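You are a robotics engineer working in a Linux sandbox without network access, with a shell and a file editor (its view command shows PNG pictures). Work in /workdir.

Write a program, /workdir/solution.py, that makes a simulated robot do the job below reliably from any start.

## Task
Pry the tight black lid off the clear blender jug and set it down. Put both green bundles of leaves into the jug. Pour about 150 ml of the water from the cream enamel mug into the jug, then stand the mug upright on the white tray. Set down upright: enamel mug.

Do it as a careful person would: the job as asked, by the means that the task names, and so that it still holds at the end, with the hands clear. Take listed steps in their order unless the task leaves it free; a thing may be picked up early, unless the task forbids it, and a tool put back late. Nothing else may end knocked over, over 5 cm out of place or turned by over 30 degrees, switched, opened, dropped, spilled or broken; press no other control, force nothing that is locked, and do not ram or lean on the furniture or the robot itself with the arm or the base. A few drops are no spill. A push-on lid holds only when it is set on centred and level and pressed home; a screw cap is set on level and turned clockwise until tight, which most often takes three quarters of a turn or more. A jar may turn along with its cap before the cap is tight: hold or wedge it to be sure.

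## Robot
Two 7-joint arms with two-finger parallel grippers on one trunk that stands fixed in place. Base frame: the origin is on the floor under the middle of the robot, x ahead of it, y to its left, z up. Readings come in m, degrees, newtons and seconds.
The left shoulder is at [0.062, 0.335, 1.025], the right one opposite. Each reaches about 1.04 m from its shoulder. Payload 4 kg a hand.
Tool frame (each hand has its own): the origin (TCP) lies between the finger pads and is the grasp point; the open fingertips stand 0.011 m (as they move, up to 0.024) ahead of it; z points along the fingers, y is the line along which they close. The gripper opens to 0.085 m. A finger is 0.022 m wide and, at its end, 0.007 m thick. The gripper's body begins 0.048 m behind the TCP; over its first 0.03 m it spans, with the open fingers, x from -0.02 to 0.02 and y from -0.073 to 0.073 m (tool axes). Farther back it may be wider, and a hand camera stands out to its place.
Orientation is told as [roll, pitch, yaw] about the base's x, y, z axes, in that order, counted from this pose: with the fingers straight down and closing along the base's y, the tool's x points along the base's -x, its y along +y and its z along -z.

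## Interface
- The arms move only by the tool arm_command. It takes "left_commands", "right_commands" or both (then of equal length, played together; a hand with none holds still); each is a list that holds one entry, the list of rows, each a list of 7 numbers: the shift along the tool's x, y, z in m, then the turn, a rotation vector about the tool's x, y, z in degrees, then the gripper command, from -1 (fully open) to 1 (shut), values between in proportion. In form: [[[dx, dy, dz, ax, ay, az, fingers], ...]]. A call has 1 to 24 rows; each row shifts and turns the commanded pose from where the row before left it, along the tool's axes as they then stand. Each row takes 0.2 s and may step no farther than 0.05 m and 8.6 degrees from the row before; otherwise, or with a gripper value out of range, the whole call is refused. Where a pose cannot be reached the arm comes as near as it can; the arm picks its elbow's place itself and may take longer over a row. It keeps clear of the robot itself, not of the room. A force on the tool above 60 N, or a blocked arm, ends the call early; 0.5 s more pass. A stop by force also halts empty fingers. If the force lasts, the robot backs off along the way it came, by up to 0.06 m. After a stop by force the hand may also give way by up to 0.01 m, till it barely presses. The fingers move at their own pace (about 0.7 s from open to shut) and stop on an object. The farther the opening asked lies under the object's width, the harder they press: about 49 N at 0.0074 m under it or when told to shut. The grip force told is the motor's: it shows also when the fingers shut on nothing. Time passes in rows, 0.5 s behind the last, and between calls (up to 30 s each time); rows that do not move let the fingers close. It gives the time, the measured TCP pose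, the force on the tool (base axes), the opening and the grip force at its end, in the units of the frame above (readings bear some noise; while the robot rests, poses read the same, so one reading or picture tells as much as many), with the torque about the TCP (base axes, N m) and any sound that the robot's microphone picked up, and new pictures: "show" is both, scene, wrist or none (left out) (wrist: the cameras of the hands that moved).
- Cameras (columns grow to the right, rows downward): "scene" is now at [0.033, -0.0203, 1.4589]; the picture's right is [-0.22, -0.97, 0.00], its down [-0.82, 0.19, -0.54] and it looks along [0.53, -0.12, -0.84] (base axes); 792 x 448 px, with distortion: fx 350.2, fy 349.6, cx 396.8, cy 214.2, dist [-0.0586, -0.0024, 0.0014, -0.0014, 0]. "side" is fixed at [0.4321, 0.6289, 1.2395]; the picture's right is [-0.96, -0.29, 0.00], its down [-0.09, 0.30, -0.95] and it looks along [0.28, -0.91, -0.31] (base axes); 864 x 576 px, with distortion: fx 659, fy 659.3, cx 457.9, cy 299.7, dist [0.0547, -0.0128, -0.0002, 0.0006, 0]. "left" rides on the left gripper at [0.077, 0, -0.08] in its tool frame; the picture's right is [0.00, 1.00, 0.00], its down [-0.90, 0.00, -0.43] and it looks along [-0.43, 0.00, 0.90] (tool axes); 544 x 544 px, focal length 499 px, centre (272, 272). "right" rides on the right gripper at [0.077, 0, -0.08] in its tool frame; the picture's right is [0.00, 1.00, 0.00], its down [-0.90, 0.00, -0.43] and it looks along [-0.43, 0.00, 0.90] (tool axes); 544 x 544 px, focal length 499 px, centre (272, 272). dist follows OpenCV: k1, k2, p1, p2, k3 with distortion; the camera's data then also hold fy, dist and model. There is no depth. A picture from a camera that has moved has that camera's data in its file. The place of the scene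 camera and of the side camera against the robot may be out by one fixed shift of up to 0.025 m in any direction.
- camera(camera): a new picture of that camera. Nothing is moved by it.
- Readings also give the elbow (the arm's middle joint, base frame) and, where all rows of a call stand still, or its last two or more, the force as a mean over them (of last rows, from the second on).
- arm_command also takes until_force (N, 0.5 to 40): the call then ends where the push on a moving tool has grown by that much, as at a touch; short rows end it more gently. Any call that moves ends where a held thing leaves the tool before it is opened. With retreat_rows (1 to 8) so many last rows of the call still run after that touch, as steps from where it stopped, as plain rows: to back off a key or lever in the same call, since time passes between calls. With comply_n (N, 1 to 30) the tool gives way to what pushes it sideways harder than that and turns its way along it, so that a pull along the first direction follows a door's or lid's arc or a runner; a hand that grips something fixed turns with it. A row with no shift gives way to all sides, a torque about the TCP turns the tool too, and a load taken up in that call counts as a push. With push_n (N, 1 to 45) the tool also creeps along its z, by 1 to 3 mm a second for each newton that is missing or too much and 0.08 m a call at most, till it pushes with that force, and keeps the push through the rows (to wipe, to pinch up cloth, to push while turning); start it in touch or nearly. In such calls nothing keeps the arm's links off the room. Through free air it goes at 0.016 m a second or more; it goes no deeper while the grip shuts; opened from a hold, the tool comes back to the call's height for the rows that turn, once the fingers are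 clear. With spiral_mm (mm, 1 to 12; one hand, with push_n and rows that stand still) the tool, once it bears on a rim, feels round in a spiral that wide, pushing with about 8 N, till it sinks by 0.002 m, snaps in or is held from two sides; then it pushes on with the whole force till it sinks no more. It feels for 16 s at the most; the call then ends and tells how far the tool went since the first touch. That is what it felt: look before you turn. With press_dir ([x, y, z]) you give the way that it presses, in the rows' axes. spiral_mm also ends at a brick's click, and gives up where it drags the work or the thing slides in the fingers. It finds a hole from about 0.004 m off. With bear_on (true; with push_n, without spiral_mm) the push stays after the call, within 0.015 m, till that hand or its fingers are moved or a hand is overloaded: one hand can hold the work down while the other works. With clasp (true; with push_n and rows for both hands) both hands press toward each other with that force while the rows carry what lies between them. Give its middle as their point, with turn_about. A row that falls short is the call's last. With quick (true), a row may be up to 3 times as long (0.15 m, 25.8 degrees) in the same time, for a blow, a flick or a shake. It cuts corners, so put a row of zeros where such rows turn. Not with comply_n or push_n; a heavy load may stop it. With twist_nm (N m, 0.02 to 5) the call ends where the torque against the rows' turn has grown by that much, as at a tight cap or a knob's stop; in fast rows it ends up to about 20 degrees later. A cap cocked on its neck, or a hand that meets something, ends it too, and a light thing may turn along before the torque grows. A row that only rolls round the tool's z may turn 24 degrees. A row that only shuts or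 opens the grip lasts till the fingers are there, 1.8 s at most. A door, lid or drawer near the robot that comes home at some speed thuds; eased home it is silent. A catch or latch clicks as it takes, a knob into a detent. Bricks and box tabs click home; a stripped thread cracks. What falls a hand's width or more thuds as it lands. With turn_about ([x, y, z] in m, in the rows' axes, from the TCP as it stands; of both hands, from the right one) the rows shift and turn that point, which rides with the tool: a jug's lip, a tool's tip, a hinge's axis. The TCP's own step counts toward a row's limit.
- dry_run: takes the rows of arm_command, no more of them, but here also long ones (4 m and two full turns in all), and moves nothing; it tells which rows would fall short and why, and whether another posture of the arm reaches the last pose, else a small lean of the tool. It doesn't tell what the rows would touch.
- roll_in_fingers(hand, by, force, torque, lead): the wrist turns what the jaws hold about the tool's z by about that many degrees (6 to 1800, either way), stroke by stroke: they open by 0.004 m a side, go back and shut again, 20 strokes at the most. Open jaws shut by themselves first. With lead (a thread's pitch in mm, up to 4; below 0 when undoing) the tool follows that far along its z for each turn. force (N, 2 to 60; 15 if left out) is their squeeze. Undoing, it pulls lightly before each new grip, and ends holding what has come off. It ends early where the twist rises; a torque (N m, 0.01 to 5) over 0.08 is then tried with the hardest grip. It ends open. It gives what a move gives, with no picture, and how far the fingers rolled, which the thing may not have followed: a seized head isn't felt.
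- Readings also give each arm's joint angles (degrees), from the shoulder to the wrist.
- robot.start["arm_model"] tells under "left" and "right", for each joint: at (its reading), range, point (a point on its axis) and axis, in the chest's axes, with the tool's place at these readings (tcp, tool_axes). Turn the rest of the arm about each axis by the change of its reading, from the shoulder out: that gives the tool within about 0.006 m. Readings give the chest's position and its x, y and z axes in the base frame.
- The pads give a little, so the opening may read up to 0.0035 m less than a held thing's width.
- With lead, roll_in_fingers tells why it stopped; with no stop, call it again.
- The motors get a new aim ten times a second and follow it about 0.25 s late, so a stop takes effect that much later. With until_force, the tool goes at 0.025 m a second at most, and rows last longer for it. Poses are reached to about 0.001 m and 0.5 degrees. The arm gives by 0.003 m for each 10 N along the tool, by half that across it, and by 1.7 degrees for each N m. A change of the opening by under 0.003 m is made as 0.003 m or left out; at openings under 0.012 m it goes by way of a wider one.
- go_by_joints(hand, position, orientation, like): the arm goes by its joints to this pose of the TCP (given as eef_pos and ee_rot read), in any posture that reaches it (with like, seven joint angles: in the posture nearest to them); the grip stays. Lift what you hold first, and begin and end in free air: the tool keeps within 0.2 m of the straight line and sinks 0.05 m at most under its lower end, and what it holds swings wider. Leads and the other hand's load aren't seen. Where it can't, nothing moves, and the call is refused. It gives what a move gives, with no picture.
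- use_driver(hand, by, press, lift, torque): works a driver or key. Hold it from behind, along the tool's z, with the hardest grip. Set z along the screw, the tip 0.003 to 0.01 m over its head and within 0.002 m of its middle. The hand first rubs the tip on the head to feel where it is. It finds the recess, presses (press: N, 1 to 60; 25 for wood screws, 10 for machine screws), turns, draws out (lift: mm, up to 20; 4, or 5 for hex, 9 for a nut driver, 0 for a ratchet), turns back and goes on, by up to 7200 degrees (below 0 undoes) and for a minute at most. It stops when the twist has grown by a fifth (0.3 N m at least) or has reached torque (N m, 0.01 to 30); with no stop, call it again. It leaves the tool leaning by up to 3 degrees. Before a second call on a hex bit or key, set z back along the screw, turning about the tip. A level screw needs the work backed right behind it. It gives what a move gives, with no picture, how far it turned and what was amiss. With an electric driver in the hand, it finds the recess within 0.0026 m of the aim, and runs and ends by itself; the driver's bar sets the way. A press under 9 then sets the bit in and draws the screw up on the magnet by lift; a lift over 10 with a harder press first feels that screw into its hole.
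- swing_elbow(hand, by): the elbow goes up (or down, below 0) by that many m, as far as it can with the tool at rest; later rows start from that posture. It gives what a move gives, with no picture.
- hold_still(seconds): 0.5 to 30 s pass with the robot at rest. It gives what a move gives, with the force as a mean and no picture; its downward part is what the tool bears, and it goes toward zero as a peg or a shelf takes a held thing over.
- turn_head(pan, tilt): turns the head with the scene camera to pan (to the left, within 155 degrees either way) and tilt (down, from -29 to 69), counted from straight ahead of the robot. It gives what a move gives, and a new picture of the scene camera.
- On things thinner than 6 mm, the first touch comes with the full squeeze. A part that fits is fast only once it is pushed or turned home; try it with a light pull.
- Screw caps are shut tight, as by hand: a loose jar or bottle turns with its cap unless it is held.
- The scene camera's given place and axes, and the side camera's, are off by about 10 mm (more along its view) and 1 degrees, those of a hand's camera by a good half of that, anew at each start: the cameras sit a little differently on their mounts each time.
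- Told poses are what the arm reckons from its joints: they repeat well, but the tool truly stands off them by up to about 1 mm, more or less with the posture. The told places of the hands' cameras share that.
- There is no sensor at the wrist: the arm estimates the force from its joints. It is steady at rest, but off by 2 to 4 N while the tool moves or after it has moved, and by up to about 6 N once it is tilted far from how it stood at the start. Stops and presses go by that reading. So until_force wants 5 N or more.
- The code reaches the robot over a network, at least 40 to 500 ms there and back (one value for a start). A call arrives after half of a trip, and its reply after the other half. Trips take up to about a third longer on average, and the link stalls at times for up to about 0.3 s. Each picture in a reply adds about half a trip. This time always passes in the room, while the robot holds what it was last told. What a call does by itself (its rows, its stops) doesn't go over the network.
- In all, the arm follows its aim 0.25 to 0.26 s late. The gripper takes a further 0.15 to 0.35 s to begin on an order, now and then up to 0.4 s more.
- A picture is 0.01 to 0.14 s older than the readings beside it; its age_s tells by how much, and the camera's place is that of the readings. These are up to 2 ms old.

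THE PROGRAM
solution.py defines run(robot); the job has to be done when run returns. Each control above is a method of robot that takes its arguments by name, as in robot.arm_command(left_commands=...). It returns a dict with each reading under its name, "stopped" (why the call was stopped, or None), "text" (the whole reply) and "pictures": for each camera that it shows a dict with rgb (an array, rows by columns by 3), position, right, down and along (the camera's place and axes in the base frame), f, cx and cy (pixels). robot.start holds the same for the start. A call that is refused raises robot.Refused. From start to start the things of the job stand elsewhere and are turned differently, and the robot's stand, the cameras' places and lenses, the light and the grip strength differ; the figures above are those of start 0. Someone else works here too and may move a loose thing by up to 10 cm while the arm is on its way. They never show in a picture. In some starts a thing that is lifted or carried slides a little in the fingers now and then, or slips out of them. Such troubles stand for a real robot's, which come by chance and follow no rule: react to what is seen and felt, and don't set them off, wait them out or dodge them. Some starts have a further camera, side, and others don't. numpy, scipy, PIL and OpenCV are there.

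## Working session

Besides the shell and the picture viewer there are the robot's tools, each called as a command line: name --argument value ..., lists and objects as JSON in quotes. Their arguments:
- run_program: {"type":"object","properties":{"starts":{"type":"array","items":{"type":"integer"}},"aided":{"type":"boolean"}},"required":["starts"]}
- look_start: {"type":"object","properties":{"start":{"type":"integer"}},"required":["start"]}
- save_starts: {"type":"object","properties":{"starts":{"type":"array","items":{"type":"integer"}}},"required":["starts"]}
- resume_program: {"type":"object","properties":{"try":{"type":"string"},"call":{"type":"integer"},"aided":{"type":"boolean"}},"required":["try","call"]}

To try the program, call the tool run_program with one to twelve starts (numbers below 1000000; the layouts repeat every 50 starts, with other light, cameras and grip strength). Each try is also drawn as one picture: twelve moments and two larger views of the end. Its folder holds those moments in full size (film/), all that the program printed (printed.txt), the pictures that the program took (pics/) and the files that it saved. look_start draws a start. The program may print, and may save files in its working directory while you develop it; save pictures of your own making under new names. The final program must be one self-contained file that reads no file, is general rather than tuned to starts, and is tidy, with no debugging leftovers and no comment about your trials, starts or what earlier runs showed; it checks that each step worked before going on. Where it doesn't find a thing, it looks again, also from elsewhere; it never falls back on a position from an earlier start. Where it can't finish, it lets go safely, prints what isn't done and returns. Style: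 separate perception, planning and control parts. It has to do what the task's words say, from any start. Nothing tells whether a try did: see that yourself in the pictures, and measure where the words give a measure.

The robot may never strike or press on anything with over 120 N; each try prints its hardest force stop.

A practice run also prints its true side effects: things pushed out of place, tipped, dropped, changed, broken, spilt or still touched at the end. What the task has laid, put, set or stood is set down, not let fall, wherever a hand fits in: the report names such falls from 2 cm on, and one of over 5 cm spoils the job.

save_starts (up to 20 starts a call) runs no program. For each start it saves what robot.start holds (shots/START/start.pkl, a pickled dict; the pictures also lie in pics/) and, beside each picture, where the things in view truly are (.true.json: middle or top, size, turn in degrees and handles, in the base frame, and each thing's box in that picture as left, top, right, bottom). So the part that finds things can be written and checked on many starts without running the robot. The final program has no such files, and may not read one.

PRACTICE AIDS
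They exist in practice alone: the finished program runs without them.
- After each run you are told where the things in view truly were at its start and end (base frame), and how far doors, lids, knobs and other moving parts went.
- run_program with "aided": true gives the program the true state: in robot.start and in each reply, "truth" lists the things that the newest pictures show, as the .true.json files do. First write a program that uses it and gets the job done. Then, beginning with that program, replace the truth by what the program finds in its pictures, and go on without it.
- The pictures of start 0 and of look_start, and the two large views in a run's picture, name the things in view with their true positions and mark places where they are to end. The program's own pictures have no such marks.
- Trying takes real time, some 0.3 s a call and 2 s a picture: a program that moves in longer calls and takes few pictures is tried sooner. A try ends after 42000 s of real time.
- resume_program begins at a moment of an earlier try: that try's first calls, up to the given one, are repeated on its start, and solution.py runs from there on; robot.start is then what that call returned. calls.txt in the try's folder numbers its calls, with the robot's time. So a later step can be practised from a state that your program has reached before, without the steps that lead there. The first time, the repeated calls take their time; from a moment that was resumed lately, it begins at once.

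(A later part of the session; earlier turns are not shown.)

run_program --starts '[100,69,70,72,73,74,75,76,77,78,79,117]' --aided true

```text
start 100: the program ran to its end; ended at 499 s after 224 calls; force stops 0; side effects: none; picture: runs/050_start100/film.png
truly, at the start (base frame, m): blender jug middle [0.616, -0.455, 0.853], turned -33.0 degrees; pandan bundle middle [0.804, 0.024, 0.787], turned -176.0 degrees; pandan bundle middle [0.806, -0.036, 0.783], turned -168.0 degrees; enamel cup middle [0.596, 0.069, 0.805], turned 178.0 degrees; draining tray top [0.814, -0.113, 0.764], turned -176.0 degrees; blender lid middle [0.596, -0.442, 0.963], turned -33.0 degrees; pandan tea box middle [0.655, -0.615, 1.197], turned 0.0 degrees
truly, at the end (base frame, m): blender jug middle [0.617, -0.452, 0.853], turned -36.0 degrees; pandan bundle middle [0.596, -0.425, 0.903], turned 17.0 degrees; pandan bundle middle [0.605, -0.44, 0.841], turned 16.0 degrees; enamel cup middle [0.795, -0.008, 0.809], turned 98.0 degrees; draining tray top [0.814, -0.113, 0.764], turned -176.0 degrees; oven door middle [0.608, -0.796, 0.981], turned to 0.0 degrees (shut 0.0, open 88.0)
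truly, parts that move: oven door turns from 0 (shut) to 88 (open) degrees: 0 at the start, 0 to 0 on the way, 0 at the end; blender rotor turns from 0 (shut) to 360 (open) degrees: -0 at the start, -0 to 3 on the way, 3 at the end; oven heat dial turns from 0 (shut) to 270 (open) degrees: 0 at the start, 0 to 0 on the way, 0 at the end; oven timer turns from 0 (shut) to 270 (open) degrees: 0 at the start, 0 to 0 on the way, 0 at the end; waffle maker lid turns from 0 (shut) to 95 (open) degrees: -0 at the start, -0 to -0 on the way, -0 at the end; waffle maker socket switch turns from -7 (shut) to 7 (open) degrees: -7 at the start, -7 to -7 on the way, -7 at the end; oven socket switch turns from -7 (shut) to 7 (open) degrees: 7 at the start, 7 to 7 on the way, 7 at the end; sideboard top drawer slides from 0 (shut) to 280 (open) mm: 0 at the start, 0 to 0 on the way, 0 at the end
[188] Poured about 148 ml.
[224] All done.

start 69: the program ran to its end; ended at 508 s after 210 calls; force stops 0; side effects: none; picture: runs/050_start69/film.png
truly, at the start (base frame, m): blender jug middle [0.606, -0.432, 0.853], turned 142.0 degrees; pandan bundle middle [0.564, -0.113, 0.787], turned -99.0 degrees; pandan bundle middle [0.622, -0.124, 0.783], turned -91.0 degrees; enamel cup middle [0.719, 0.086, 0.805], turned -16.0 degrees; draining tray top [0.699, -0.133, 0.764], turned -98.0 degrees; pandan tea box middle [0.655, -0.565, 1.197], turned 0.0 degrees; blender lid middle [0.624, -0.447, 0.963], turned 142.0 degrees
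truly, at the end (base frame, m): blender jug middle [0.611, -0.442, 0.853], turned 137.0 degrees; pandan bundle middle [0.701, -0.429, 0.784], turned -67.0 degrees; pandan bundle middle [0.622, -0.124, 0.783], turned -91.0 degrees; enamel cup middle [0.719, 0.086, 0.805], turned -16.0 degrees; draining tray top [0.699, -0.133, 0.764], turned -98.0 degrees; oven heat dial middle [0.585, -1.028, 1.03], turned to 0.0 degrees (shut 0.0, open 270.0); oven timer middle [0.585, -1.028, 0.9], turned to 0.0 degrees (shut 0.0, open 270.0); oven door middle [0.608, -0.746, 0.981], turned to 0.0 degrees (shut 0.0, open 88.0)
truly, parts that move: oven door turns from 0 (shut) to 88 (open) degrees: 0 at the start, 0 to 0 on the way, 0 at the end; waffle maker lid turns from 0 (shut) to 95 (open) degrees: -0 at the start, -0 to -0 on the way, -0 at the end; oven heat dial turns from 0 (shut) to 270 (open) degrees: 0 at the start, 0 to 0 on the way, 0 at the end; oven timer turns from 0 (shut) to 270 (open) degrees: 0 at the start, 0 to 0 on the way, 0 at the end; blender rotor turns from 0 (shut) to 360 (open) degrees: -0 at the start, -0 to -0 on the way, 0 at the end; waffle maker socket switch turns from -7 (shut) to 7 (open) degrees: -7 at the start, -7 to -7 on the way, -7 at the end; oven socket switch turns from -7 (shut) to 7 (open) degrees: 7 at the start, 7 to 7 on the way, 7 at the end; sideboard top drawer slides from 0 (shut) to 280 (open) mm: 0 at the start, 0 to 0 on the way, 0 at the end
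[96] load_bundle: stopped (left hand): the held thing left the tool; the commanded pose is now the measured one
[124] load_bundle: the bundle is not where it was
[168] load_bundle: the right arm fell short of a pose
[201] load_bundle: the right arm fell short of a pose
[206] Not done: put the first bundle in; put the second bundle in; pour the water; stand the mug on the tray

start 70: the program ran to its end; ended at 507 s after 217 calls; force stops 0; side effects: none; picture: runs/050_start70/film.png
truly, at the start (base frame, m): blender jug middle [0.703, -0.377, 0.853], turned -39.0 degrees; pandan bundle middle [0.647, 0.078, 0.787], turned -110.0 degrees; pandan bundle middle [0.702, 0.055, 0.783], turned -102.0 degrees; enamel cup middle [0.592, 0.275, 0.805], turned 0.0 degrees; draining tray top [0.776, 0.031, 0.764], turned -110.0 degrees; pandan tea box middle [0.655, -0.615, 1.197], turned 0.0 degrees; oven door middle [0.608, -0.796, 0.981], turned to 0.0 degrees (shut 0.0, open 88.0)
truly, at the end (base frame, m): blender jug middle [0.698, -0.365, 0.853], turned -27.0 degrees; pandan bundle middle [0.681, -0.371, 0.844], turned -31.0 degrees; pandan bundle middle [0.687, -0.328, 0.857], turned -35.0 degrees; enamel cup middle [0.713, 0.067, 0.809], turned -8.0 degrees; draining tray top [0.776, 0.031, 0.764], turned -110.0 degrees; oven door middle [0.608, -0.796, 0.981], turned to 0.0 degrees (shut 0.0, open 88.0); oven timer middle [0.585, -1.078, 0.9], turned to 0.0 degrees (shut 0.0, open 270.0)
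truly, parts that move: oven door turns from 0 (shut) to 88 (open) degrees: 0 at the start, 0 to 0 on the way, 0 at the end; oven timer turns from 0 (shut) to 270 (open) degrees: 0 at the start, 0 to 0 on the way, 0 at the end; waffle maker lid turns from 0 (shut) to 95 (open) degrees: -0 at the start, -0 to -0 on the way, -0 at the end; blender rotor turns from 0 (shut) to 360 (open) degrees: -0 at the start, -11.1 to -0 on the way, -11.1 at the end; waffle maker socket switch turns from -7 (shut) to 7 (open) degrees: -7 at the start, -7 to -7 on the way, -7 at the end; oven socket switch turns from -7 (shut) to 7 (open) degrees: 7 at the start, 7 to 7 on the way, 7 at the end; sideboard top drawer slides from 0 (shut) to 280 (open) mm: 0 at the start, 0 to 0 on the way, 0 at the end; far sideboard door turns from 0 (shut) to 92 (open) degrees: 0 at the start, 0 to 0 on the way, 0 at the end
[181] Poured about 154 ml.
[216] All done.

start 72: the program ran to its end; ended at 498 s after 222 calls; force stops 0; side effects: none; picture: runs/050_start72/film.png
truly, at the start (base frame, m): blender jug middle [0.625, -0.399, 0.853], turned -3.0 degrees; pandan bundle middle [0.792, 0.015, 0.787], turned 149.0 degrees; pandan bundle middle [0.759, -0.035, 0.783], turned 157.0 degrees; enamel cup middle [0.896, 0.208, 0.805], turned 21.0 degrees; draining tray top [0.722, -0.103, 0.764], turned 149.0 degrees; blender lid middle [0.601, -0.398, 0.963], turned -3.0 degrees; pandan tea box middle [0.655, -0.615, 1.197], turned 0.0 degrees; blender rotor middle [0.601, -0.398, 0.783], turned to -0.0 degrees (shut 0.0, open 360.0)
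truly, at the end (base frame, m): blender jug middle [0.621, -0.391, 0.853], turned -6.0 degrees; pandan bundle middle [0.605, -0.389, 0.844], turned 14.0 degrees; pandan bundle middle [0.598, -0.413, 0.908], turned 46.0 degrees; enamel cup middle [0.749, -0.128, 0.809], turned -22.0 degrees; draining tray top [0.722, -0.103, 0.764], turned 149.0 degrees; oven door middle [0.608, -0.796, 0.981], turned to 0.0 degrees (shut 0.0, open 88.0)
truly, parts that move: blender rotor turns from 0 (shut) to 360 (open) degrees: -0 at the start, -22.6 to -0 on the way, -22.6 at the end; oven door turns from 0 (shut) to 88 (open) degrees: 0 at the start, 0 to 0 on the way, 0 at the end; waffle maker lid turns from 0 (shut) to 95 (open) degrees: -0 at the start, -0 to -0 on the way, -0 at the end; waffle maker socket switch turns from -7 (shut) to 7 (open) degrees: -7 at the start, -7 to -7 on the way, -7 at the end; oven socket switch turns from -7 (shut) to 7 (open) degrees: 7 at the start, 7 to 7 on the way, 7 at the end; sideboard top drawer slides from 0 (shut) to 280 (open) mm: 0 at the start, 0 to 0 on the way, 0 at the end; sideboard middle drawer slides from 0 (shut) to 280 (open) mm: 0 at the start, 0 to 0 on the way, 0 at the end
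[185] Poured about 151 ml.
[222] All done.

start 73: the program ran to its end; ended at 571 s after 232 calls; force stops 0; side effects: none; picture: runs/050_start73/film.png
truly, at the start (base frame, m): blender jug middle [0.831, -0.238, 0.853], turned -8.0 degrees; pandan bundle middle [0.675, 0.125, 0.787], turned -88.0 degrees; pandan bundle middle [0.735, 0.124, 0.783], turned -80.0 degrees; enamel cup middle [0.644, 0.325, 0.805], turned 0.0 degrees; draining tray top [0.812, 0.13, 0.764], turned -88.0 degrees; pandan tea box middle [0.705, -0.565, 1.197], turned 0.0 degrees
truly, at the end (base frame, m): blender jug middle [0.83, -0.232, 0.853], turned -7.0 degrees; pandan bundle middle [0.787, -0.222, 0.854], turned -140.0 degrees; pandan bundle middle [0.827, -0.232, 0.849], turned -95.0 degrees; enamel cup middle [0.79, 0.138, 0.809], turned -37.0 degrees; draining tray top [0.812, 0.13, 0.764], turned -88.0 degrees; oven heat dial middle [0.635, -1.028, 1.03], turned to 0.0 degrees (shut 0.0, open 270.0)
truly, parts that move: oven door turns from 0 (shut) to 88 (open) degrees: 0 at the start, 0 to 0 on the way, 0 at the end; oven heat dial turns from 0 (shut) to 270 (open) degrees: 0 at the start, 0 to 0 on the way, 0 at the end; waffle maker lid turns from 0 (shut) to 95 (open) degrees: -0 at the start, -0 to -0 on the way, -0 at the end; blender rotor turns from 0 (shut) to 360 (open) degrees: 0 at the start, 0 to 1.4 on the way, 1.1 at the end; waffle maker socket switch turns from -7 (shut) to 7 (open) degrees: -7 at the start, -7 to -7 on the way, -7 at the end; oven socket switch turns from -7 (shut) to 7 (open) degrees: 7 at the start, 7 to 7 on the way, 7 at the end; sideboard top drawer slides from 0 (shut) to 280 (open) mm: 0 at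 the start, 0 to 0 on the way, 0 at the end; far sideboard door turns from 0 (shut) to 92 (open) degrees: 0 at the start, 0 to 0 on the way, 0 at the end
[191] Poured about 147 ml.
[232] All done.

start 74: the program ran to its end; ended at 428 s after 193 calls; force stops 0; side effects: none; picture: runs/050_start74/film.png
truly, at the start (base frame, m): blender jug middle [0.594, -0.276, 0.853], turned -175.0 degrees; pandan bundle middle [0.906, 0.008, 0.787], turned 102.0 degrees; pandan bundle middle [0.847, -0.002, 0.783], turned 110.0 degrees; enamel cup middle [0.566, 0.255, 0.805], turned 87.0 degrees; draining tray top [0.772, -0.021, 0.764], turned 102.0 degrees; blender lid middle [0.617, -0.274, 0.963], turned -175.0 degrees; pandan tea box middle [0.655, -0.515, 1.197], turned 0.0 degrees; blender rotor middle [0.617, -0.274, 0.783], turned to -0.0 degrees (shut 0.0, open 360.0)
truly, at the end (base frame, m): blender jug middle [0.625, -0.337, 0.853], turned -177.0 degrees; pandan bundle middle [0.626, -0.331, 0.851], turned -140.0 degrees; pandan bundle middle [0.668, -0.355, 0.855], turned -21.0 degrees; enamel cup middle [0.736, 0.004, 0.809], turned 84.0 degrees; draining tray top [0.772, -0.021, 0.764], turned 102.0 degrees; oven timer middle [0.585, -0.978, 0.9], turned to 0.0 degrees (shut 0.0, open 270.0); oven door middle [0.608, -0.696, 0.981], turned to 0.0 degrees (shut 0.0, open 88.0)
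truly, parts that move: blender rotor turns from 0 (shut) to 360 (open) degrees: -0 at the start, -0.4 to 2.2 on the way, -0.4 at the end; oven door turns from 0 (shut) to 88 (open) degrees: 0 at the start, 0 to 0 on the way, 0 at the end; oven timer turns from 0 (shut) to 270 (open) degrees: 0 at the start, 0 to 0 on the way, 0 at the end; waffle maker lid turns from 0 (shut) to 95 (open) degrees: -0 at the start, -0 to -0 on the way, -0 at the end; waffle maker socket switch turns from -7 (shut) to 7 (open) degrees: -7 at the start, -7 to -7 on the way, -7 at the end; sideboard top drawer slides from 0 (shut) to 280 (open) mm: 0 at the start, 0 to 0 on the way, 0 at the end; oven socket switch turns from -7 (shut) to 7 (open) degrees: 7 at the start, 7 to 7 on the way, 7 at the end
[178] Poured about 145 ml.
[193] All done.

start 75: the program ran to its end; ended at 559 s after 253 calls; force stops 0; side effects: pandan bundle broken; picture: runs/050_start75/film.png
truly, at the start (base frame, m): blender jug middle [0.665, -0.337, 0.853], turned 27.0 degrees; pandan bundle middle [0.648, -0.007, 0.787], turned -99.0 degrees; pandan bundle middle [0.706, -0.018, 0.783], turned -91.0 degrees; enamel cup middle [0.703, 0.203, 0.805], turned -114.0 degrees; draining tray top [0.783, -0.027, 0.764], turned -98.0 degrees
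truly, at the end (base frame, m): blender jug middle [0.668, -0.337, 0.853], turned 31.0 degrees; pandan bundle middle [0.654, -0.329, 0.846], turned 124.0 degrees; pandan bundle middle [0.628, -0.365, 0.851], turned -35.0 degrees; enamel cup middle [0.832, -0.025, 0.809], turned -82.0 degrees; draining tray top [0.783, -0.027, 0.764], turned -98.0 degrees; oven heat dial middle [0.585, -1.028, 1.03], turned to 0.0 degrees (shut 0.0, open 270.0); oven timer middle [0.585, -1.028, 0.9], turned to 0.0 degrees (shut 0.0, open 270.0); oven door middle [0.608, -0.746, 0.981], turned to 0.0 degrees (shut 0.0, open 88.0)
truly, parts that move: oven door turns from 0 (shut) to 88 (open) degrees: 0 at the start, 0 to 0 on the way, 0 at the end; oven heat dial turns from 0 (shut) to 270 (open) degrees: 0 at the start, 0 to 0 on the way, 0 at the end; oven timer turns from 0 (shut) to 270 (open) degrees: 0 at the start, 0 to 0 on the way, 0 at the end; blender rotor turns from 0 (shut) to 360 (open) degrees: 0 at the start, -9.7 to 0 on the way, -2.3 at the end; waffle maker lid turns from 0 (shut) to 95 (open) degrees: -0 at the start, -0 to -0 on the way, -0 at the end; waffle maker socket switch turns from -7 (shut) to 7 (open) degrees: -7 at the start, -7 to -7 on the way, -7 at the end; oven socket switch turns from -7 (shut) to 7 (open) degrees: 7 at the start, 7 to 7 on the way, 7 at the end; sideboard top drawer slides from 0 (shut) to 280 (open) mm: 0 at the start, 0 to 0 on the way, 0 at the end
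[84] load_bundle: it slipped out of the fingers
[149] load_bundle: it slipped out of the fingers
[233] Poured about 140 ml.
[253] All done.

start 76: the program ran to its end; ended at 563 s after 220 calls; force stops 0; side effects: none; picture: runs/050_start76/film.png
truly, at the start (base frame, m): blender jug middle [0.724, -0.38, 0.853], turned -138.0 degrees; pandan bundle middle [0.804, -0.118, 0.787], turned 6.0 degrees; pandan bundle middle [0.8, -0.059, 0.783], turned 14.0 degrees; enamel cup middle [0.62, 0.275, 0.805], turned 0.0 degrees; draining tray top [0.789, 0.018, 0.764], turned 6.0 degrees
truly, at the end (base frame, m): blender jug middle [0.723, -0.386, 0.853], turned -141.0 degrees; pandan bundle middle [0.74, -0.344, 0.898], turned -22.0 degrees; pandan bundle middle [0.741, -0.386, 0.849], turned 25.0 degrees; enamel cup middle [0.82, -0.064, 0.809], turned -53.0 degrees; draining tray top [0.789, 0.018, 0.764], turned 6.0 degrees; oven door middle [0.658, -0.796, 0.981], turned to 0.0 degrees (shut 0.0, open 88.0)
truly, parts that move: oven door turns from 0 (shut) to 88 (open) degrees: 0 at the start, 0 to 0 on the way, 0 at the end; waffle maker lid turns from 0 (shut) to 95 (open) degrees: -0 at the start, -0 to -0 on the way, -0 at the end; blender rotor turns from 0 (shut) to 360 (open) degrees: -0 at the start, -4.4 to 0.2 on the way, -4.4 at the end; waffle maker socket switch turns from -7 (shut) to 7 (open) degrees: -7 at the start, -7 to -7 on the way, -7 at the end; oven socket switch turns from -7 (shut) to 7 (open) degrees: 7 at the start, 7 to 7 on the way, 7 at the end; middle sideboard left door turns from 0 (shut) to 92 (open) degrees: 0 at the start, 0 to 0 on the way, 0 at the end; sideboard top drawer slides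 from 0 (shut) to 280 (open) mm: 0 at the start, 0 to 0 on the way, 0 at the end; far sideboard door turns from 0 (shut) to 92 (open) degrees: 0 at the start, 0 to 0 on the way, 0 at the end
[128] load_bundle: it slipped out of the fingers
[202] Poured about 146 ml.
[220] All done.

start 77: the program ran to its end; ended at 608 s after 255 calls; force stops 0; side effects: none; picture: runs/050_start77/film.png
truly, at the start (base frame, m): blender jug middle [0.774, -0.425, 0.853], turned -151.0 degrees; pandan bundle middle [0.57, -0.121, 0.787], turned -105.0 degrees; pandan bundle middle [0.626, -0.14, 0.783], turned -97.0 degrees; enamel cup middle [0.634, 0.176, 0.805], turned 0.0 degrees; draining tray top [0.702, -0.157, 0.764], turned -105.0 degrees; pandan tea box middle [0.655, -0.615, 1.197], turned 0.0 degrees
truly, at the end (base frame, m): blender jug middle [0.774, -0.415, 0.853], turned -143.0 degrees; pandan bundle middle [0.773, -0.394, 0.846], turned 38.0 degrees; pandan bundle middle [0.806, -0.423, 0.852], turned 48.0 degrees; enamel cup middle [0.605, -0.133, 0.809], turned -82.0 degrees; draining tray top [0.702, -0.157, 0.764], turned -105.0 degrees; oven door middle [0.608, -0.796, 0.981], turned to 0.0 degrees (shut 0.0, open 88.0); oven timer middle [0.585, -1.078, 0.9], turned to 0.0 degrees (shut 0.0, open 270.0)
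truly, parts that move: oven door turns from 0 (shut) to 88 (open) degrees: 0 at the start, 0 to 0 on the way, 0 at the end; oven timer turns from 0 (shut) to 270 (open) degrees: 0 at the start, 0 to 0 on the way, 0 at the end; waffle maker lid turns from 0 (shut) to 95 (open) degrees: -0 at the start, -0 to -0 on the way, -0 at the end; waffle maker socket switch turns from -7 (shut) to 7 (open) degrees: -7 at the start, -7 to -7 on the way, -7 at the end; blender rotor turns from 0 (shut) to 360 (open) degrees: -0 at the start, -17.2 to -0 on the way, -17.1 at the end; oven socket switch turns from -7 (shut) to 7 (open) degrees: 7 at the start, 7 to 7 on the way, 7 at the end; sideboard top drawer slides from 0 (shut) to 280 (open) mm: 0 at the start, 0 to 0 on the way, 0 at the end; left inner window slides from 0 (shut) to 445 (open) mm: 0 at the start, 0 to 0 on the way, 0 at the end
[207] Poured about 147 ml.
[254] All done.

start 78: the program ran to its end; ended at 523 s after 229 calls; force stops 0; side effects: none; picture: runs/050_start78/film.png
truly, at the start (base frame, m): blender jug middle [0.622, -0.389, 0.853], turned -49.0 degrees; pandan bundle middle [0.859, 0.026, 0.787], turned 91.0 degrees; pandan bundle middle [0.799, 0.028, 0.783], turned 98.0 degrees; enamel cup middle [0.571, 0.325, 0.805], turned 0.0 degrees; draining tray top [0.722, 0.024, 0.764], turned 91.0 degrees; blender lid middle [0.607, -0.371, 0.963], turned -49.0 degrees; pandan tea box middle [0.655, -0.565, 1.197], turned 0.0 degrees
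truly, at the end (base frame, m): blender jug middle [0.62, -0.379, 0.853], turned -45.0 degrees; pandan bundle middle [0.594, -0.339, 0.9], turned 32.0 degrees; pandan bundle middle [0.61, -0.366, 0.841], turned 6.0 degrees; enamel cup middle [0.702, 0.019, 0.809], turned -61.0 degrees; draining tray top [0.722, 0.024, 0.764], turned 91.0 degrees; oven timer middle [0.585, -1.028, 0.9], turned to 0.0 degrees (shut 0.0, open 270.0); oven door middle [0.608, -0.746, 0.981], turned to 0.0 degrees (shut 0.0, open 88.0)
truly, parts that move: blender rotor turns from 0 (shut) to 360 (open) degrees: 0 at the start, 0 to 2 on the way, 2 at the end; oven door turns from 0 (shut) to 88 (open) degrees: 0 at the start, 0 to 0 on the way, 0 at the end; oven heat dial turns from 0 (shut) to 270 (open) degrees: 0 at the start, 0 to 0 on the way, 0 at the end; oven timer turns from 0 (shut) to 270 (open) degrees: 0 at the start, 0 to 0 on the way, 0 at the end; waffle maker lid turns from 0 (shut) to 95 (open) degrees: -0 at the start, -0 to -0 on the way, -0 at the end; waffle maker socket switch turns from -7 (shut) to 7 (open) degrees: -7 at the start, -7 to -7 on the way, -7 at the end; oven socket switch turns from -7 (shut) to 7 (open) degrees: 7 at the start, 7 to 7 on the way, 7 at the end; sideboard top drawer slides from 0 (shut) to 280 (open) mm: 0 at the start, 0 to 0 on the way, 0 at the end
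[191] Poured about 152 ml.
[229] All done.

start 79: the program ran to its end; ended at 599 s after 275 calls; force stops 0; side effects: none; picture: runs/050_start79/film.png
truly, at the start (base frame, m): blender jug middle [0.583, -0.457, 0.853], turned 82.0 degrees; pandan bundle middle [0.646, -0.089, 0.787], turned -101.0 degrees; pandan bundle middle [0.704, -0.103, 0.783], turned -93.0 degrees; enamel cup middle [0.634, 0.245, 0.805], turned 0.0 degrees; draining tray top [0.781, -0.115, 0.764], turned -101.0 degrees; blender lid middle [0.58, -0.48, 0.963], turned 82.0 degrees; pandan tea box middle [0.655, -0.615, 1.197], turned 0.0 degrees
truly, at the end (base frame, m): blender jug middle [0.605, -0.462, 0.853], turned 89.0 degrees; pandan bundle middle [0.604, -0.477, 0.844], turned 109.0 degrees; pandan bundle middle [0.632, -0.477, 0.898], turned -72.0 degrees; enamel cup middle [0.708, -0.089, 0.809], turned -38.0 degrees; draining tray top [0.781, -0.115, 0.764], turned -101.0 degrees; oven heat dial middle [0.585, -1.078, 1.03], turned to 0.0 degrees (shut 0.0, open 270.0); oven door middle [0.608, -0.796, 0.981], turned to 0.0 degrees (shut 0.0, open 88.0); oven timer middle [0.585, -1.078, 0.9], turned to 0.0 degrees (shut 0.0, open 270.0)
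truly, parts that move: oven door turns from 0 (shut) to 88 (open) degrees: 0 at the start, 0 to 0 on the way, 0 at the end; oven heat dial turns from 0 (shut) to 270 (open) degrees: 0 at the start, 0 to 0 on the way, 0 at the end; oven timer turns from 0 (shut) to 270 (open) degrees: 0 at the start, 0 to 0 on the way, 0 at the end; blender rotor turns from 0 (shut) to 360 (open) degrees: -0 at the start, -20.7 to -0 on the way, -20.7 at the end; waffle maker socket switch turns from -7 (shut) to 7 (open) degrees: -7 at the start, -7 to -7 on the way, -7 at the end; waffle maker lid turns from 0 (shut) to 95 (open) degrees: -0 at the start, -0 to -0 on the way, -0 at the end; oven socket switch turns from -7 (shut) to 7 (open) degrees: 7 at the start, 7 to 7 on the way, 7 at the end; sideboard top drawer slides from 0 (shut) to 280 (open) mm: 0 at the start, 0 to 0 on the way, 0 at the end
[60] pry_lid: the lid did not come off
[92] pry_lid: the lid did not come off
[256] Poured about 167 ml.
[275] All done.

start 117: the program ran to its end; ended at 610 s after 242 calls; force stops 0; side effects: none; picture: runs/050_start117/film.png
truly, at the start (base frame, m): blender jug middle [0.61, -0.34, 0.853], turned 105.0 degrees; pandan bundle middle [0.858, -0.027, 0.787], turned 84.0 degrees; pandan bundle middle [0.799, -0.018, 0.783], turned 92.0 degrees; enamel cup middle [0.739, 0.218, 0.805], turned -133.0 degrees; draining tray top [0.722, -0.012, 0.764], turned 84.0 degrees
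truly, at the end (base frame, m): blender jug middle [0.616, -0.345, 0.853], turned 106.0 degrees; pandan bundle middle [0.639, -0.351, 0.919], turned -177.0 degrees; pandan bundle middle [0.616, -0.366, 0.841], turned 161.0 degrees; enamel cup middle [0.661, 0.007, 0.809], turned -156.0 degrees; draining tray top [0.722, -0.012, 0.764], turned 84.0 degrees; oven heat dial middle [0.585, -1.028, 1.03], turned to 0.0 degrees (shut 0.0, open 270.0); oven timer middle [0.585, -1.028, 0.9], turned to 0.0 degrees (shut 0.0, open 270.0); oven door middle [0.608, -0.746, 0.981], turned to 0.0 degrees (shut 0.0, open 88.0)
truly, parts that move: oven door turns from 0 (shut) to 88 (open) degrees: 0 at the start, 0 to 0 on the way, 0 at the end; oven heat dial turns from 0 (shut) to 270 (open) degrees: 0 at the start, 0 to 0 on the way, 0 at the end; oven timer turns from 0 (shut) to 270 (open) degrees: 0 at the start, 0 to 0 on the way, 0 at the end; blender rotor turns from 0 (shut) to 360 (open) degrees: -0 at the start, -0 to 2.2 on the way, 2.2 at the end; waffle maker lid turns from 0 (shut) to 95 (open) degrees: -0 at the start, -0 to -0 on the way, -0 at the end; waffle maker socket switch turns from -7 (shut) to 7 (open) degrees: -7 at the start, -7 to -7 on the way, -7 at the end; oven socket switch turns from -7 (shut) to 7 (open) degrees: 7 at the start, 7 to 7 on the way, 7 at the end; sideboard top drawer slides from 0 (shut) to 280 (open) mm: 0 at the start, 0 to 0 on the way, 0 at the end
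[172] pour_water: the mug has slid too far in the fingers
[221] Poured about 142 ml.
[241] All done.
```

```bash
cd /workdir; cat dev/lg.sh; W=220 bash dev/lg.sh 050_start69 84 210 | cut -c1-220 | head -150
```

```text
#!/bin/bash
# usage: lg.sh rundir from to [v]
f=$(ls -d /workdir/runs/$1* | head -1)/log.txt
awk -v a=$2 -v b=$3 '{n=substr($1,2)+0; if(n>=a&&n<=b) print}' $f | { if [ -z "$4" ]; then grep -vE '\] +[lr] [0-9]+ p '; else cat; fi; } | sed -E 's/ +/ /g; s/0\.([0-9])/.\1/g' | cut -c1-${W:-230}
[84 t=184] travel [left, a bundle] -> plan c=1.58 [P(.541,-.146,.888 x@-98 z@46/72), P(.559,-.138,.795 x@-98 z@46/72)] q=[53. 62. -0. 35. 18. 86. 45.] [P(.566,-.113,.785 x@79 z@0/-90), P(-.022,-.000,.017 x@-180 z@-180/75
[94 t=201] TRUTH bundle [ .567 -.112 .817 -98. 17. ]
[95 t=204] TRUTH bundle [ .549 -.121 .918 -98. 17. ]
[95 t=204] == insert_bundle
[96 t=208] TRUTH bundle [ .761 -.402 .792 -63. 35. ] blender lid [ .829 -.415 .778 141. 0. ]
[96 t=208] go_by_joints stopped (left hand): the held thing left the tool; the commanded pose is now the measured one thud
[96 t=208] PRINT load_bundle: stopped (left hand): the held thing left the tool; the commanded pose is now the measured one
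[96 t=208] == recover
[97 t=210] TRUTH bundle [ .702 -.428 .784 -68. 108. ]
[99 t=213] == load_bundle
[100 t=217] travel [left, a place to wait] -> plan c=.34 [P(.420,.250,1.120 x@-45 z@-45/50)] q=[-15. -10. 1. 116. -40. 60. 77.] None cpu .0
[103 t=228] travel [right, a place to look from] -> plan c=.36 [P(.574,-.422,1.123 x@-30 z@-30/64)] q=[ -3. 11. 0. 85. 13. 60. -31.] None cpu .7
[104 t=228] find_rim [view104, JUG, [ .6234 -.4506 .76 ]] -> [[ .624 -.4504 .76 ], .6924]
[104 t=228] find_handle [JUG, [[view104, [ .624 -.4504 .76 ]]]] -> [138, .2307]
[107 t=241] travel [right, a place to look from] -> plan c=.70 [P(.504,-.570,1.055 x@45 z@45/24)] q=[-61. 36. 0. 90. -62. 88. 129.] None cpu .7
[108 t=241] find_rim [view108, JUG, [ .624 -.4504 .76 ]] -> [[ .6233 -.4509 .76 ], .5016]
[108 t=241] find_leaves [[view104, view108], P(.624,-.450,.760 x@141 z@0/-90)] -> []
[111 t=251] travel [right, a place to look from] -> plan c=.28 [P(.643,-.293,.974 x@15 z@15/64)] q=[ -0. 25. -0. 95. -11. 35. 23.] None cpu .7
[112 t=251] find_bundles [view112, [ .7005 -.2776 .781 ], [.2, .2]] -> [[ .6925 -.4046 -71. ]]
[112 t=251] workable [P(.624,-.450,.760 x@141 z@0/-90)] -> True cpu 1.0
[113 t=256] travel [right, a place to look from] -> plan c=.13 [P(.575,-.422,1.123 x@-30 z@-30/64)] q=[ -3. 11. 0. 85. 13. 60. -31.] None cpu .0
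[114 t=256] find_rim [view114, JUG, [ .624 -.4504 .76 ]] -> [[ .6239 -.4501 .76 ], .6857]
[114 t=256] find_handle [JUG, [[view114, [ .6239 -.4501 .76 ]]]] -> [139, .2058]
[116 t=264] travel [right, a place to wait] -> plan c=.26 [P(.420,-.400,1.120 x@15 z@15/50)] q=[-35. -13. 1. 118. -38. 54. 68.] None cpu .0
[118 t=270] travel [left, a place to look from] -> plan c=.65 [P(.444,-.270,1.139 x@-45 z@-45/24)] q=[ 65. 23. 0. 96. -79. -19. 70.] None cpu .0
[119 t=270] find_rim [view119, JUG, [ .6239 -.4501 .76 ]] -> [[ .626 -.4526 .76 ], .7031]
[119 t=270] find_leaves [[view114, view119], P(.624,-.450,.760 x@141 z@0/-90)] -> []
[119 t=270] == take_bundle
[123 t=286] travel [right, a bundle] -> plan c=2.38 [P(.676,-.358,.876 x@-71 z@-71/60), P(.684,-.379,.787 x@-71 z@-71/60)] q=[ -14. 62. -59. 73. -101. -88. 60.] [P(.693,-.405,.781 x@-71 z@0/-90), P(.020,.000,.019 x@0 z@0
[124 t=286] PRINT load_bundle: the bundle is not where it was
[124 t=286] == recover
[125 t=288] == load_bundle
[127 t=296] travel [left, a place to wait] -> plan c=.54 [P(.420,.250,1.120 x@15 z@15/50)] q=[ 39. -13. 1. 117. 39. 56. -70.] None cpu .0
[131 t=305] travel [right, a place to look from] -> plan c=.50 [P(.596,-.401,1.123 x@-60 z@-60/64)] q=[ -21. 28. -47. 70. -134. -86. 97.] None cpu .7
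[132 t=305] find_rim [view132, JUG, [ .6239 -.4501 .76 ]] -> [[ .6243 -.4504 .76 ], .6608]
[132 t=305] find_handle [JUG, [[view132, [ .6243 -.4504 .76 ]]]] -> [139, .1523]
[136 t=323] travel [right, a place to look from] -> plan c=.77 [P(.495,-.579,1.132 x@45 z@45/33)] q=[-84. 35. -42. 78. -35. 79. 99.] None cpu .7
[137 t=323] find_rim [view137, JUG, [ .6243 -.4504 .76 ]] -> [[ .6231 -.4508 .76 ], .5472]
[137 t=323] find_leaves [[view132, view137], P(.624,-.450,.760 x@141 z@0/-90)] -> []
[140 t=335] travel [right, a place to look from] -> plan c=.40 [P(.651,-.363,.974 x@-45 z@-45/64)] q=[ 7. 31. -0. 85. 27. 51. -67.] None cpu .7
[141 t=335] find_bundles [view141, [ .6925 -.4046 .781 ], [.2, .2]] -> [[ .7035 -.4276 -66. ]]
[141 t=335] workable [P(.624,-.450,.760 x@141 z@0/-90)] -> True cpu .9
[142 t=340] travel [right, a place to look from] -> plan c=.13 [P(.569,-.436,1.123 x@-15 z@-15/64)] q=[-11. 10. 0. 88. 2. 56. -5.] None cpu .0
[143 t=340] find_rim [view143, JUG, [ .6243 -.4504 .76 ]] -> [[ .6238 -.4503 .76 ], .6586]
[143 t=340] find_handle [JUG, [[view143, [ .6238 -.4503 .76 ]]]] -> [138, .266]
[144 t=345] travel [right, a place to wait] -> plan c=.34 [P(.420,-.250,1.120 x@-15 z@-15/50)] q=[ 39. -13. 1. 117. 39. 56. -70.] None cpu .0
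[147 t=356] travel [left, a place to look from] -> plan c=1.22 [P(.624,-.238,1.097 x@-90 z@-90/24)] q=[ 15. 54. -30. 52. -44. 50. 84.] None cpu .7
[148 t=356] find_rim [view148, JUG, [ .6238 -.4503 .76 ]] -> [[ .6256 -.4536 .76 ], .6367]
[148 t=356] find_leaves [[view143, view148], P(.624,-.450,.760 x@141 z@0/-90)] -> []
[148 t=356] == take_bundle
[150 t=362] REFUSED go_by_joints was refused: it found no way there; nothing moved [65.4, 44.0, 4.1, 113.8, 14.0, 79.3, -68.2] [ 69. 69. 37. 108. 7. 111. -27.] [.205, -.2249, .875] [ .186 -.265 .992]
[154 t=372] TRUTH blender jug [ .613 -.44 .853 138. 0. ]
[154 t=372] travel [right, a bundle] -> plan c=3.75 [P(.703,-.355,.861 x@-38 z@-79/31), P(.695,-.400,.791 x@-38 z@-79/31)] q=[ 48. 83. 77. 63. -17. 65. -61.] [P(.704,-.428,.781 x@-66 z@0/-90), P(.007,-.000,.030 x@-0 z@0/
[167 t=394] TRUTH bundle [ .701 -.429 .814 -67. 108. ]
[168 t=396] TRUTH bundle [ .707 -.397 .87 -67. 108. ]
[168 t=396] PRINT load_bundle: the right arm fell short of a pose
[168 t=396] == recover
[169 t=398] == put_back
[170 t=400] TRUTH bundle [ .701 -.43 .833 -67. 108. ]
[170 t=400] travel [right, where it took the bundle] -> plan c=2.00 [P(.694,-.399,.841 x@-38 z@-78/31)] q=[ 47. 84. 76. 70. -19. 57. -59.] None cpu .0
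[171 t=403] TRUTH bundle [ .701 -.429 .789 -67. 108. ]
[174 t=410] == load_bundle
[177 t=416] travel [left, a place to wait] -> plan c=.03 [P(.420,.400,1.120 x@-45 z@-45/50)] q=[-44. 0. 0. 106. -41. 77. 100.] None cpu .6
[181 t=425] travel [right, a place to look from] -> plan c=.41 [P(.610,-.399,1.083 x@-75 z@-75/64)] q=[ 29. 32. 40. 68. 5. 77. -70.] None cpu .6
[182 t=425] find_rim [view182, JUG, [ .6238 -.4503 .76 ]] -> [[ .6276 -.4573 .76 ], .5769]
[182 t=425] find_handle [JUG, [[view182, [ .6276 -.4573 .76 ]]]] -> [137, .07942]
[185 t=439] travel [right, a place to look from] -> plan c=1.08 [P(.481,-.542,1.055 x@30 z@30/24)] q=[-64. 25. 0. 111. -71. 76. 135.] None cpu .7
[186 t=439] find_rim [view186, JUG, [ .6276 -.4573 .76 ]] -> [[ .6265 -.4578 .76 ], .642]
[186 t=439] find_leaves [[view182, view186], P(.628,-.457,.760 x@141 z@0/-90)] -> []
[190 t=456] travel [right, a place to look from] -> plan c=.52 [P(.703,-.367,.974 x@-90 z@-90/64)] q=[ 9. 53. 0. 41. 26. 90. -100.] None cpu .8
[191 t=456] find_bundles [view191, [ .7033 -.4264 .781 ], [.2, .2]] -> [[ .7033 -.4304 -66. ]]
[191 t=456] workable [P(.628,-.457,.760 x@141 z@0/-90)] -> True cpu .7
[193 t=465] travel [right, a place to look from] -> plan c=.29 [P(.571,-.457,1.123 x@0 z@0/64)] q=[-19. 11. 0. 86. -10. 58. 22.] None cpu .0
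[194 t=465] find_rim [view194, JUG, [ .6276 -.4573 .76 ]] -> [[ .627 -.4573 .76 ], .5768]
[194 t=465] find_handle [JUG, [[view194, [ .627 -.4573 .76 ]]]] -> [136, .4343]
[195 t=471] travel [right, a place to wait] -> plan c=-.03 [P(.420,-.400,1.120 x@45 z@45/50)] q=[-44. 0. 1. 106. -41. 77. 100.] None cpu .0
[196 t=476] travel [left, a place to look from] -> plan c=.89 [P(.536,-.299,1.132 x@-60 z@-60/33)] q=[ 49. 33. -1. 71. -23. 22. 28.] None cpu .0
[197 t=476] find_rim [view197, JUG, [ .627 -.4573 .76 ]] -> [[ .6301 -.4596 .76 ], .7494]
[197 t=476] find_leaves [[view194, view197], P(.627,-.457,.760 x@136 z@0/-90)] -> []
[197 t=476] == take_bundle
[199 t=485] REFUSED go_by_joints was refused: it found no way there; nothing moved [13.4, 11.7, 39.2, 121.0, -27.5, 9.9, 133.5] [ 70. 24. 79. 136. -14. 106. 169.] [.2434, -.2546, 1.0112] [ .043 -.227 1.045]
[200 t=488] REFUSED go_by_joints was refused: it found no way there; nothing moved [37.9, 16.5, 53.6, 128.4, -2.9, 97.4, 148.8] [ 70. 24. 79. 136. -14. 106. 169.] [.1378, -.2299, 1.0148] [ .043 -.227 1.045]
[200 t=488] REFUSED go_by_joints was refused: it found no way there; nothing moved [37.9, 16.5, 53.6, 128.4, -2.9, 97.4, 148.8] [ 54. 20. 66. 132. -18. 102. 159.] [.1378, -.2299, 1.0148] [ .089 -.227 1.028]
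[201 t=489] PRINT load_bundle: the right arm fell short of a pose
[201 t=489] == recover
[202 t=491] == return_jug
[204 t=498] travel [left, rest] -> plan c=.22 [P(.240,.900,1.080 x@72 z@72/45)] q=[-73. 13. -0. 103. -2. 19. 2.] None cpu .0
[206 t=508] travel [right, rest] -> plan c=.42 [P(.240,-.900,1.080 x@-72 z@-72/45)] q=[-73. 13. -0. 103. -2. 19. 2.] None cpu .0
[206 t=508] PRINT Not done: put the first bundle in; put the second bundle in; pour the water; stand the mug on the tray
[206 t=508] cpu total 33.874060217
```

View /workdir/runs/050_start69/film.png

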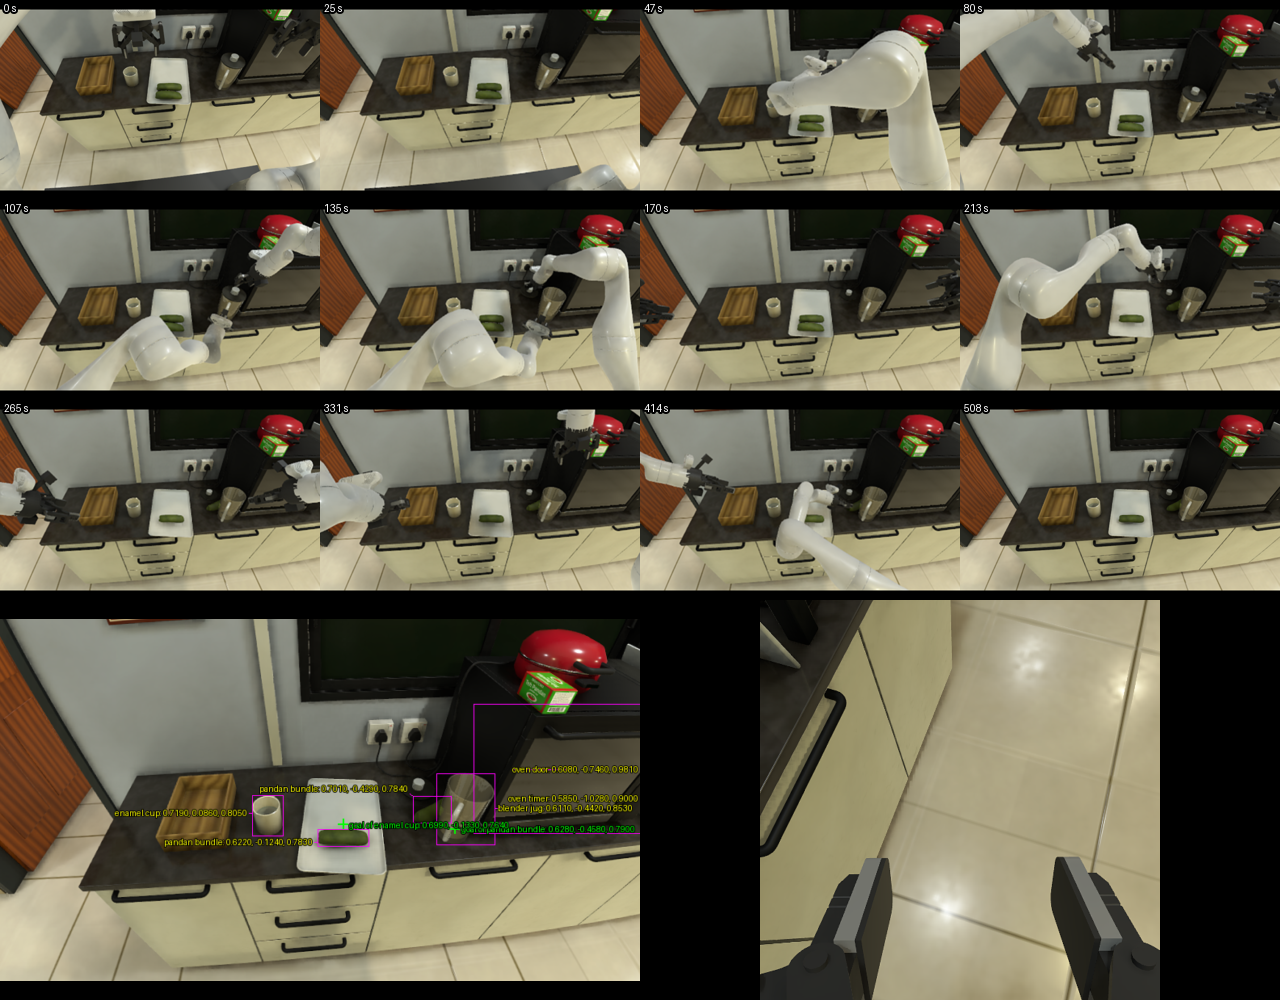

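```bash
cd /workdir; W=190 bash dev/lg.sh 050_start69 85 96 v; echo; W=190 bash dev/lg.sh 050_start75 68 86 v; echo ...;  W=190 bash dev/lg.sh 050_start75 100 119 v | grep -E ' l [0-9]|TRUTH|PRINT|a bundle'
```

```text
[86 t=189] l 19 p [ .5593 -.1378 .7954] F [-1.7, .4, 1.7] open .0550 gap .0552 .0 
[87 t=190] l 1 p [ .5593 -.1383 .7959] F [-2.2, 1.1, .5] open .0495 gap .0491 .1 
[88 t=192] l 2 p [ .5593 -.1383 .796 ] F [-2.3, 1.0, .5] open .0487 gap .0491 .1 
[89 t=193] l 2 p [ .5593 -.1383 .7959] F [-2.0, 1.0, .5] open .0479 gap .0483 .1 
[90 t=195] l 2 p [ .5593 -.1383 .796 ] F [-2.2, 1.0, .3] open .0471 gap .0473 .1 
[91 t=197] l 2 p [ .5593 -.1384 .796 ] F [-2.4, 1.2, .3] open .0463 gap .0464 .4 
[92 t=198] l 2 p [ .5593 -.1384 .796 ] F [-2.5, 1.1, 1.3] open .0455 gap .0464 3.0 
[93 t=199] l 1 p [ .5594 -.1385 .7965] F [-2.3, 1.1, 1.1] open .0424 gap .0443 7.8 
[94 t=201] TRUTH bundle [ .567 -.112 .817 -98. 17. ]
[94 t=201] l 6 p [ .5595 -.1379 .8267] F [.2, .9, -.8] open .0424 gap .0443 7.2 
[95 t=204] TRUTH bundle [ .549 -.121 .918 -98. 17. ]
[95 t=204] l 9 p [ .5413 -.1469 .9273] F [-.4, 1.2, -1.1] open .0424 gap .0443 7.7 
[95 t=204] == insert_bundle
[96 t=208] TRUTH bundle [ .761 -.402 .792 -63. 35. ] blender lid [ .829 -.415 .778 141. 0. ]
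[96 t=208] go_by_joints stopped (left hand): the held thing left the tool; the commanded pose is now the measured one thud
[96 t=208] PRINT load_bundle: stopped (left hand): the held thing left the tool; the commanded pose is now the measured one
[96 t=208] == recover

[69 t=140] travel [right, a place to look from] -> plan c=.27 [P(.498,-.499,1.097 x@45 z@45/24)] q=[-57. 26. 0. 100. -64. 86. 127.] None cpu .7
[70 t=140] find_rim [view70, JUG, [ .6475 -.3492 .76 ]] -> [[ .6484 -.3495 .76 ], .6425]
[70 t=140] find_leaves [[view66, view70], P(.648,-.349,.760 x@30 z@0/-90)] -> []
[70 t=140] == load_bundle
[71 t=143] l 1 p [.42 .3999 1.1202] F [3.1, -1.7, .7] open .0850 gap .0853 .0 
[72 t=146] travel [left, a place to look from] -> plan c=.20 [P(.679,.050,.978 x@-90 z@-90/64)] q=[ 13. 50. -0. 47. -26. 78. 82.] None cpu .0
[73 t=146] find_bundles [view73, [ .6785 -.009 .785 ], [.2, .2]] -> [[ .7085 -.017 88. ], [ .6495 -.004 79. ]]
[73 t=146] workable [P(.648,-.349,.760 x@30 z@0/-90)] -> True cpu .9
[73 t=146] == take_bundle
[74 t=150] l 1 p [.6786 .0504 .9781] F [2.1, -.2, .3] open .0550 gap .0551 .1 
[75 t=153] travel [left, a bundle] -> plan c=1.47 [P(.625,-.037,.888 x@-98 z@46/72), P(.643,-.029,.795 x@-98 z@46/72)] q=[41. 58. -0. 45. 18. 77. 55.] [P(.650,-.004,.785 x@79 z@0/-90), P(-.0
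[77 t=158] l 19 p [ .643 -.0286 .7952] F [1.2, -1.8, .3] open .0550 gap .0551 .0 
[78 t=159] l 1 p [ .6429 -.0294 .7954] F [2.3, -2.8, .1] open .0495 gap .0493 .0 
[79 t=161] l 2 p [ .6429 -.0294 .7955] F [2.3, -2.9, .2] open .0487 gap .0493 .1 
[80 t=162] l 2 p [ .6429 -.0294 .7955] F [2.2, -2.9, .1] open .0479 gap .0483 .1 
[81 t=164] l 2 p [ .643 -.0294 .7955] F [2.3, -2.9, .1] open .0471 gap .0476 .0 
[82 t=166] l 2 p [ .6429 -.0294 .7955] F [2.2, -2.8, .1] open .0463 gap .0462 .0 
[83 t=167] l 2 p [ .6429 -.0294 .7955] F [2.2, -2.8, .3] open .0455 gap .0459 1.2 
[84 t=169] l 1 p [ .6427 -.0283 .7958] F [2.8, -2.2, .4] open .0424 gap .0479 1.6 stopped in row 1 (left hand): the held thing left the tool; the commanded pose is now the measured one 
[84 t=169] PRINT load_bundle: it slipped out of the fingers
[84 t=169] == recover
[86 t=172] l 1 p [ .6426 -.0284 .7959] F [2.9, -2.2, .6] open .0655 gap .066 .0 
...
[100 t=203] l 1 p [.6791 .0486 .9775] F [2.9, -2.0, -.4] open .0550 gap .0547 .0 
[101 t=206] travel [left, a bundle] -> plan c=1.67 [P(.647,-.028,.886 x@-100 z@80/90), P(.647,-.028,.791 x@-100 z@80/90)] q=[31. 63. -0. 31. 0. 86. 69.] [P(.651,-.004,.785 x@80 z@0/-90), P(-
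[103 t=211] TRUTH bundle [ .711 -.018 .783 -90. 35. ]
[103 t=211] l 20 p [ .647 -.0279 .7899] F [1.4, .2, 1.1] open .0550 gap .0547 .0 
[104 t=212] l 1 p [ .6469 -.0278 .7896] F [1.4, .2, 1.0] open .0495 gap .05 .1 
[105 t=214] l 2 p [ .6469 -.0278 .7895] F [1.4, .2, 1.0] open .0487 gap .0493 .1 
[106 t=216] l 2 p [ .6469 -.0278 .7895] F [1.4, .2, 1.0] open .0479 gap .0483 .0 
[107 t=218] l 2 p [ .6469 -.0278 .7895] F [1.4, .2, 1.1] open .0471 gap .0473 .2 
[108 t=219] l 2 p [ .6469 -.0278 .7895] F [1.4, .1, 1.0] open .0463 gap .0462 .1 
[109 t=221] l 2 p [ .6469 -.0277 .7895] F [1.4, .1, 1.0] open .0455 gap .0456 .9 
[110 t=223] l 2 p [ .6469 -.0277 .7895] F [1.4, .2, 1.0] open .0447 gap .0456 .8 
[111 t=224] l 2 p [ .6469 -.0277 .7897] F [1.5, .2, 1.4] open .0439 gap .0449 2.5 
[112 t=227] l 1 p [ .6469 -.0277 .79 ] F [1.6, .1, 1.0] open .0408 gap .0432 8.7 
[113 t=229] TRUTH bundle [ .651 -.007 .817 -97. 18. ]
[113 t=229] l 6 p [ .6465 -.0284 .82 ] F [2.3, -1.1, -1.2] open .0408 gap .0432 8.8 
[114 t=231] TRUTH bundle [ .651 -.007 .922 -97. 17. ]
[114 t=231] l 9 p [ .6468 -.0279 .9253] F [.9, -2.5, -1.6] open .0408 gap .0432 8.9 
[115 t=235] TRUTH bundle [ .642 -.284 1.174 -114. 64. ]
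[116 t=239] TRUTH bundle [ .728 -.363 1.138 -123. 91. ]
[117 t=241] TRUTH bundle [ .657 -.355 1.042 6. 84. ]
[119 t=246] TRUTH bundle [ .666 -.361 .962 6. 84. ]
[119 t=246] l 17 p [ .664 -.3598 .9844] F [3.2, -4.4, .3] open .0408 gap .0428 7.9 
```

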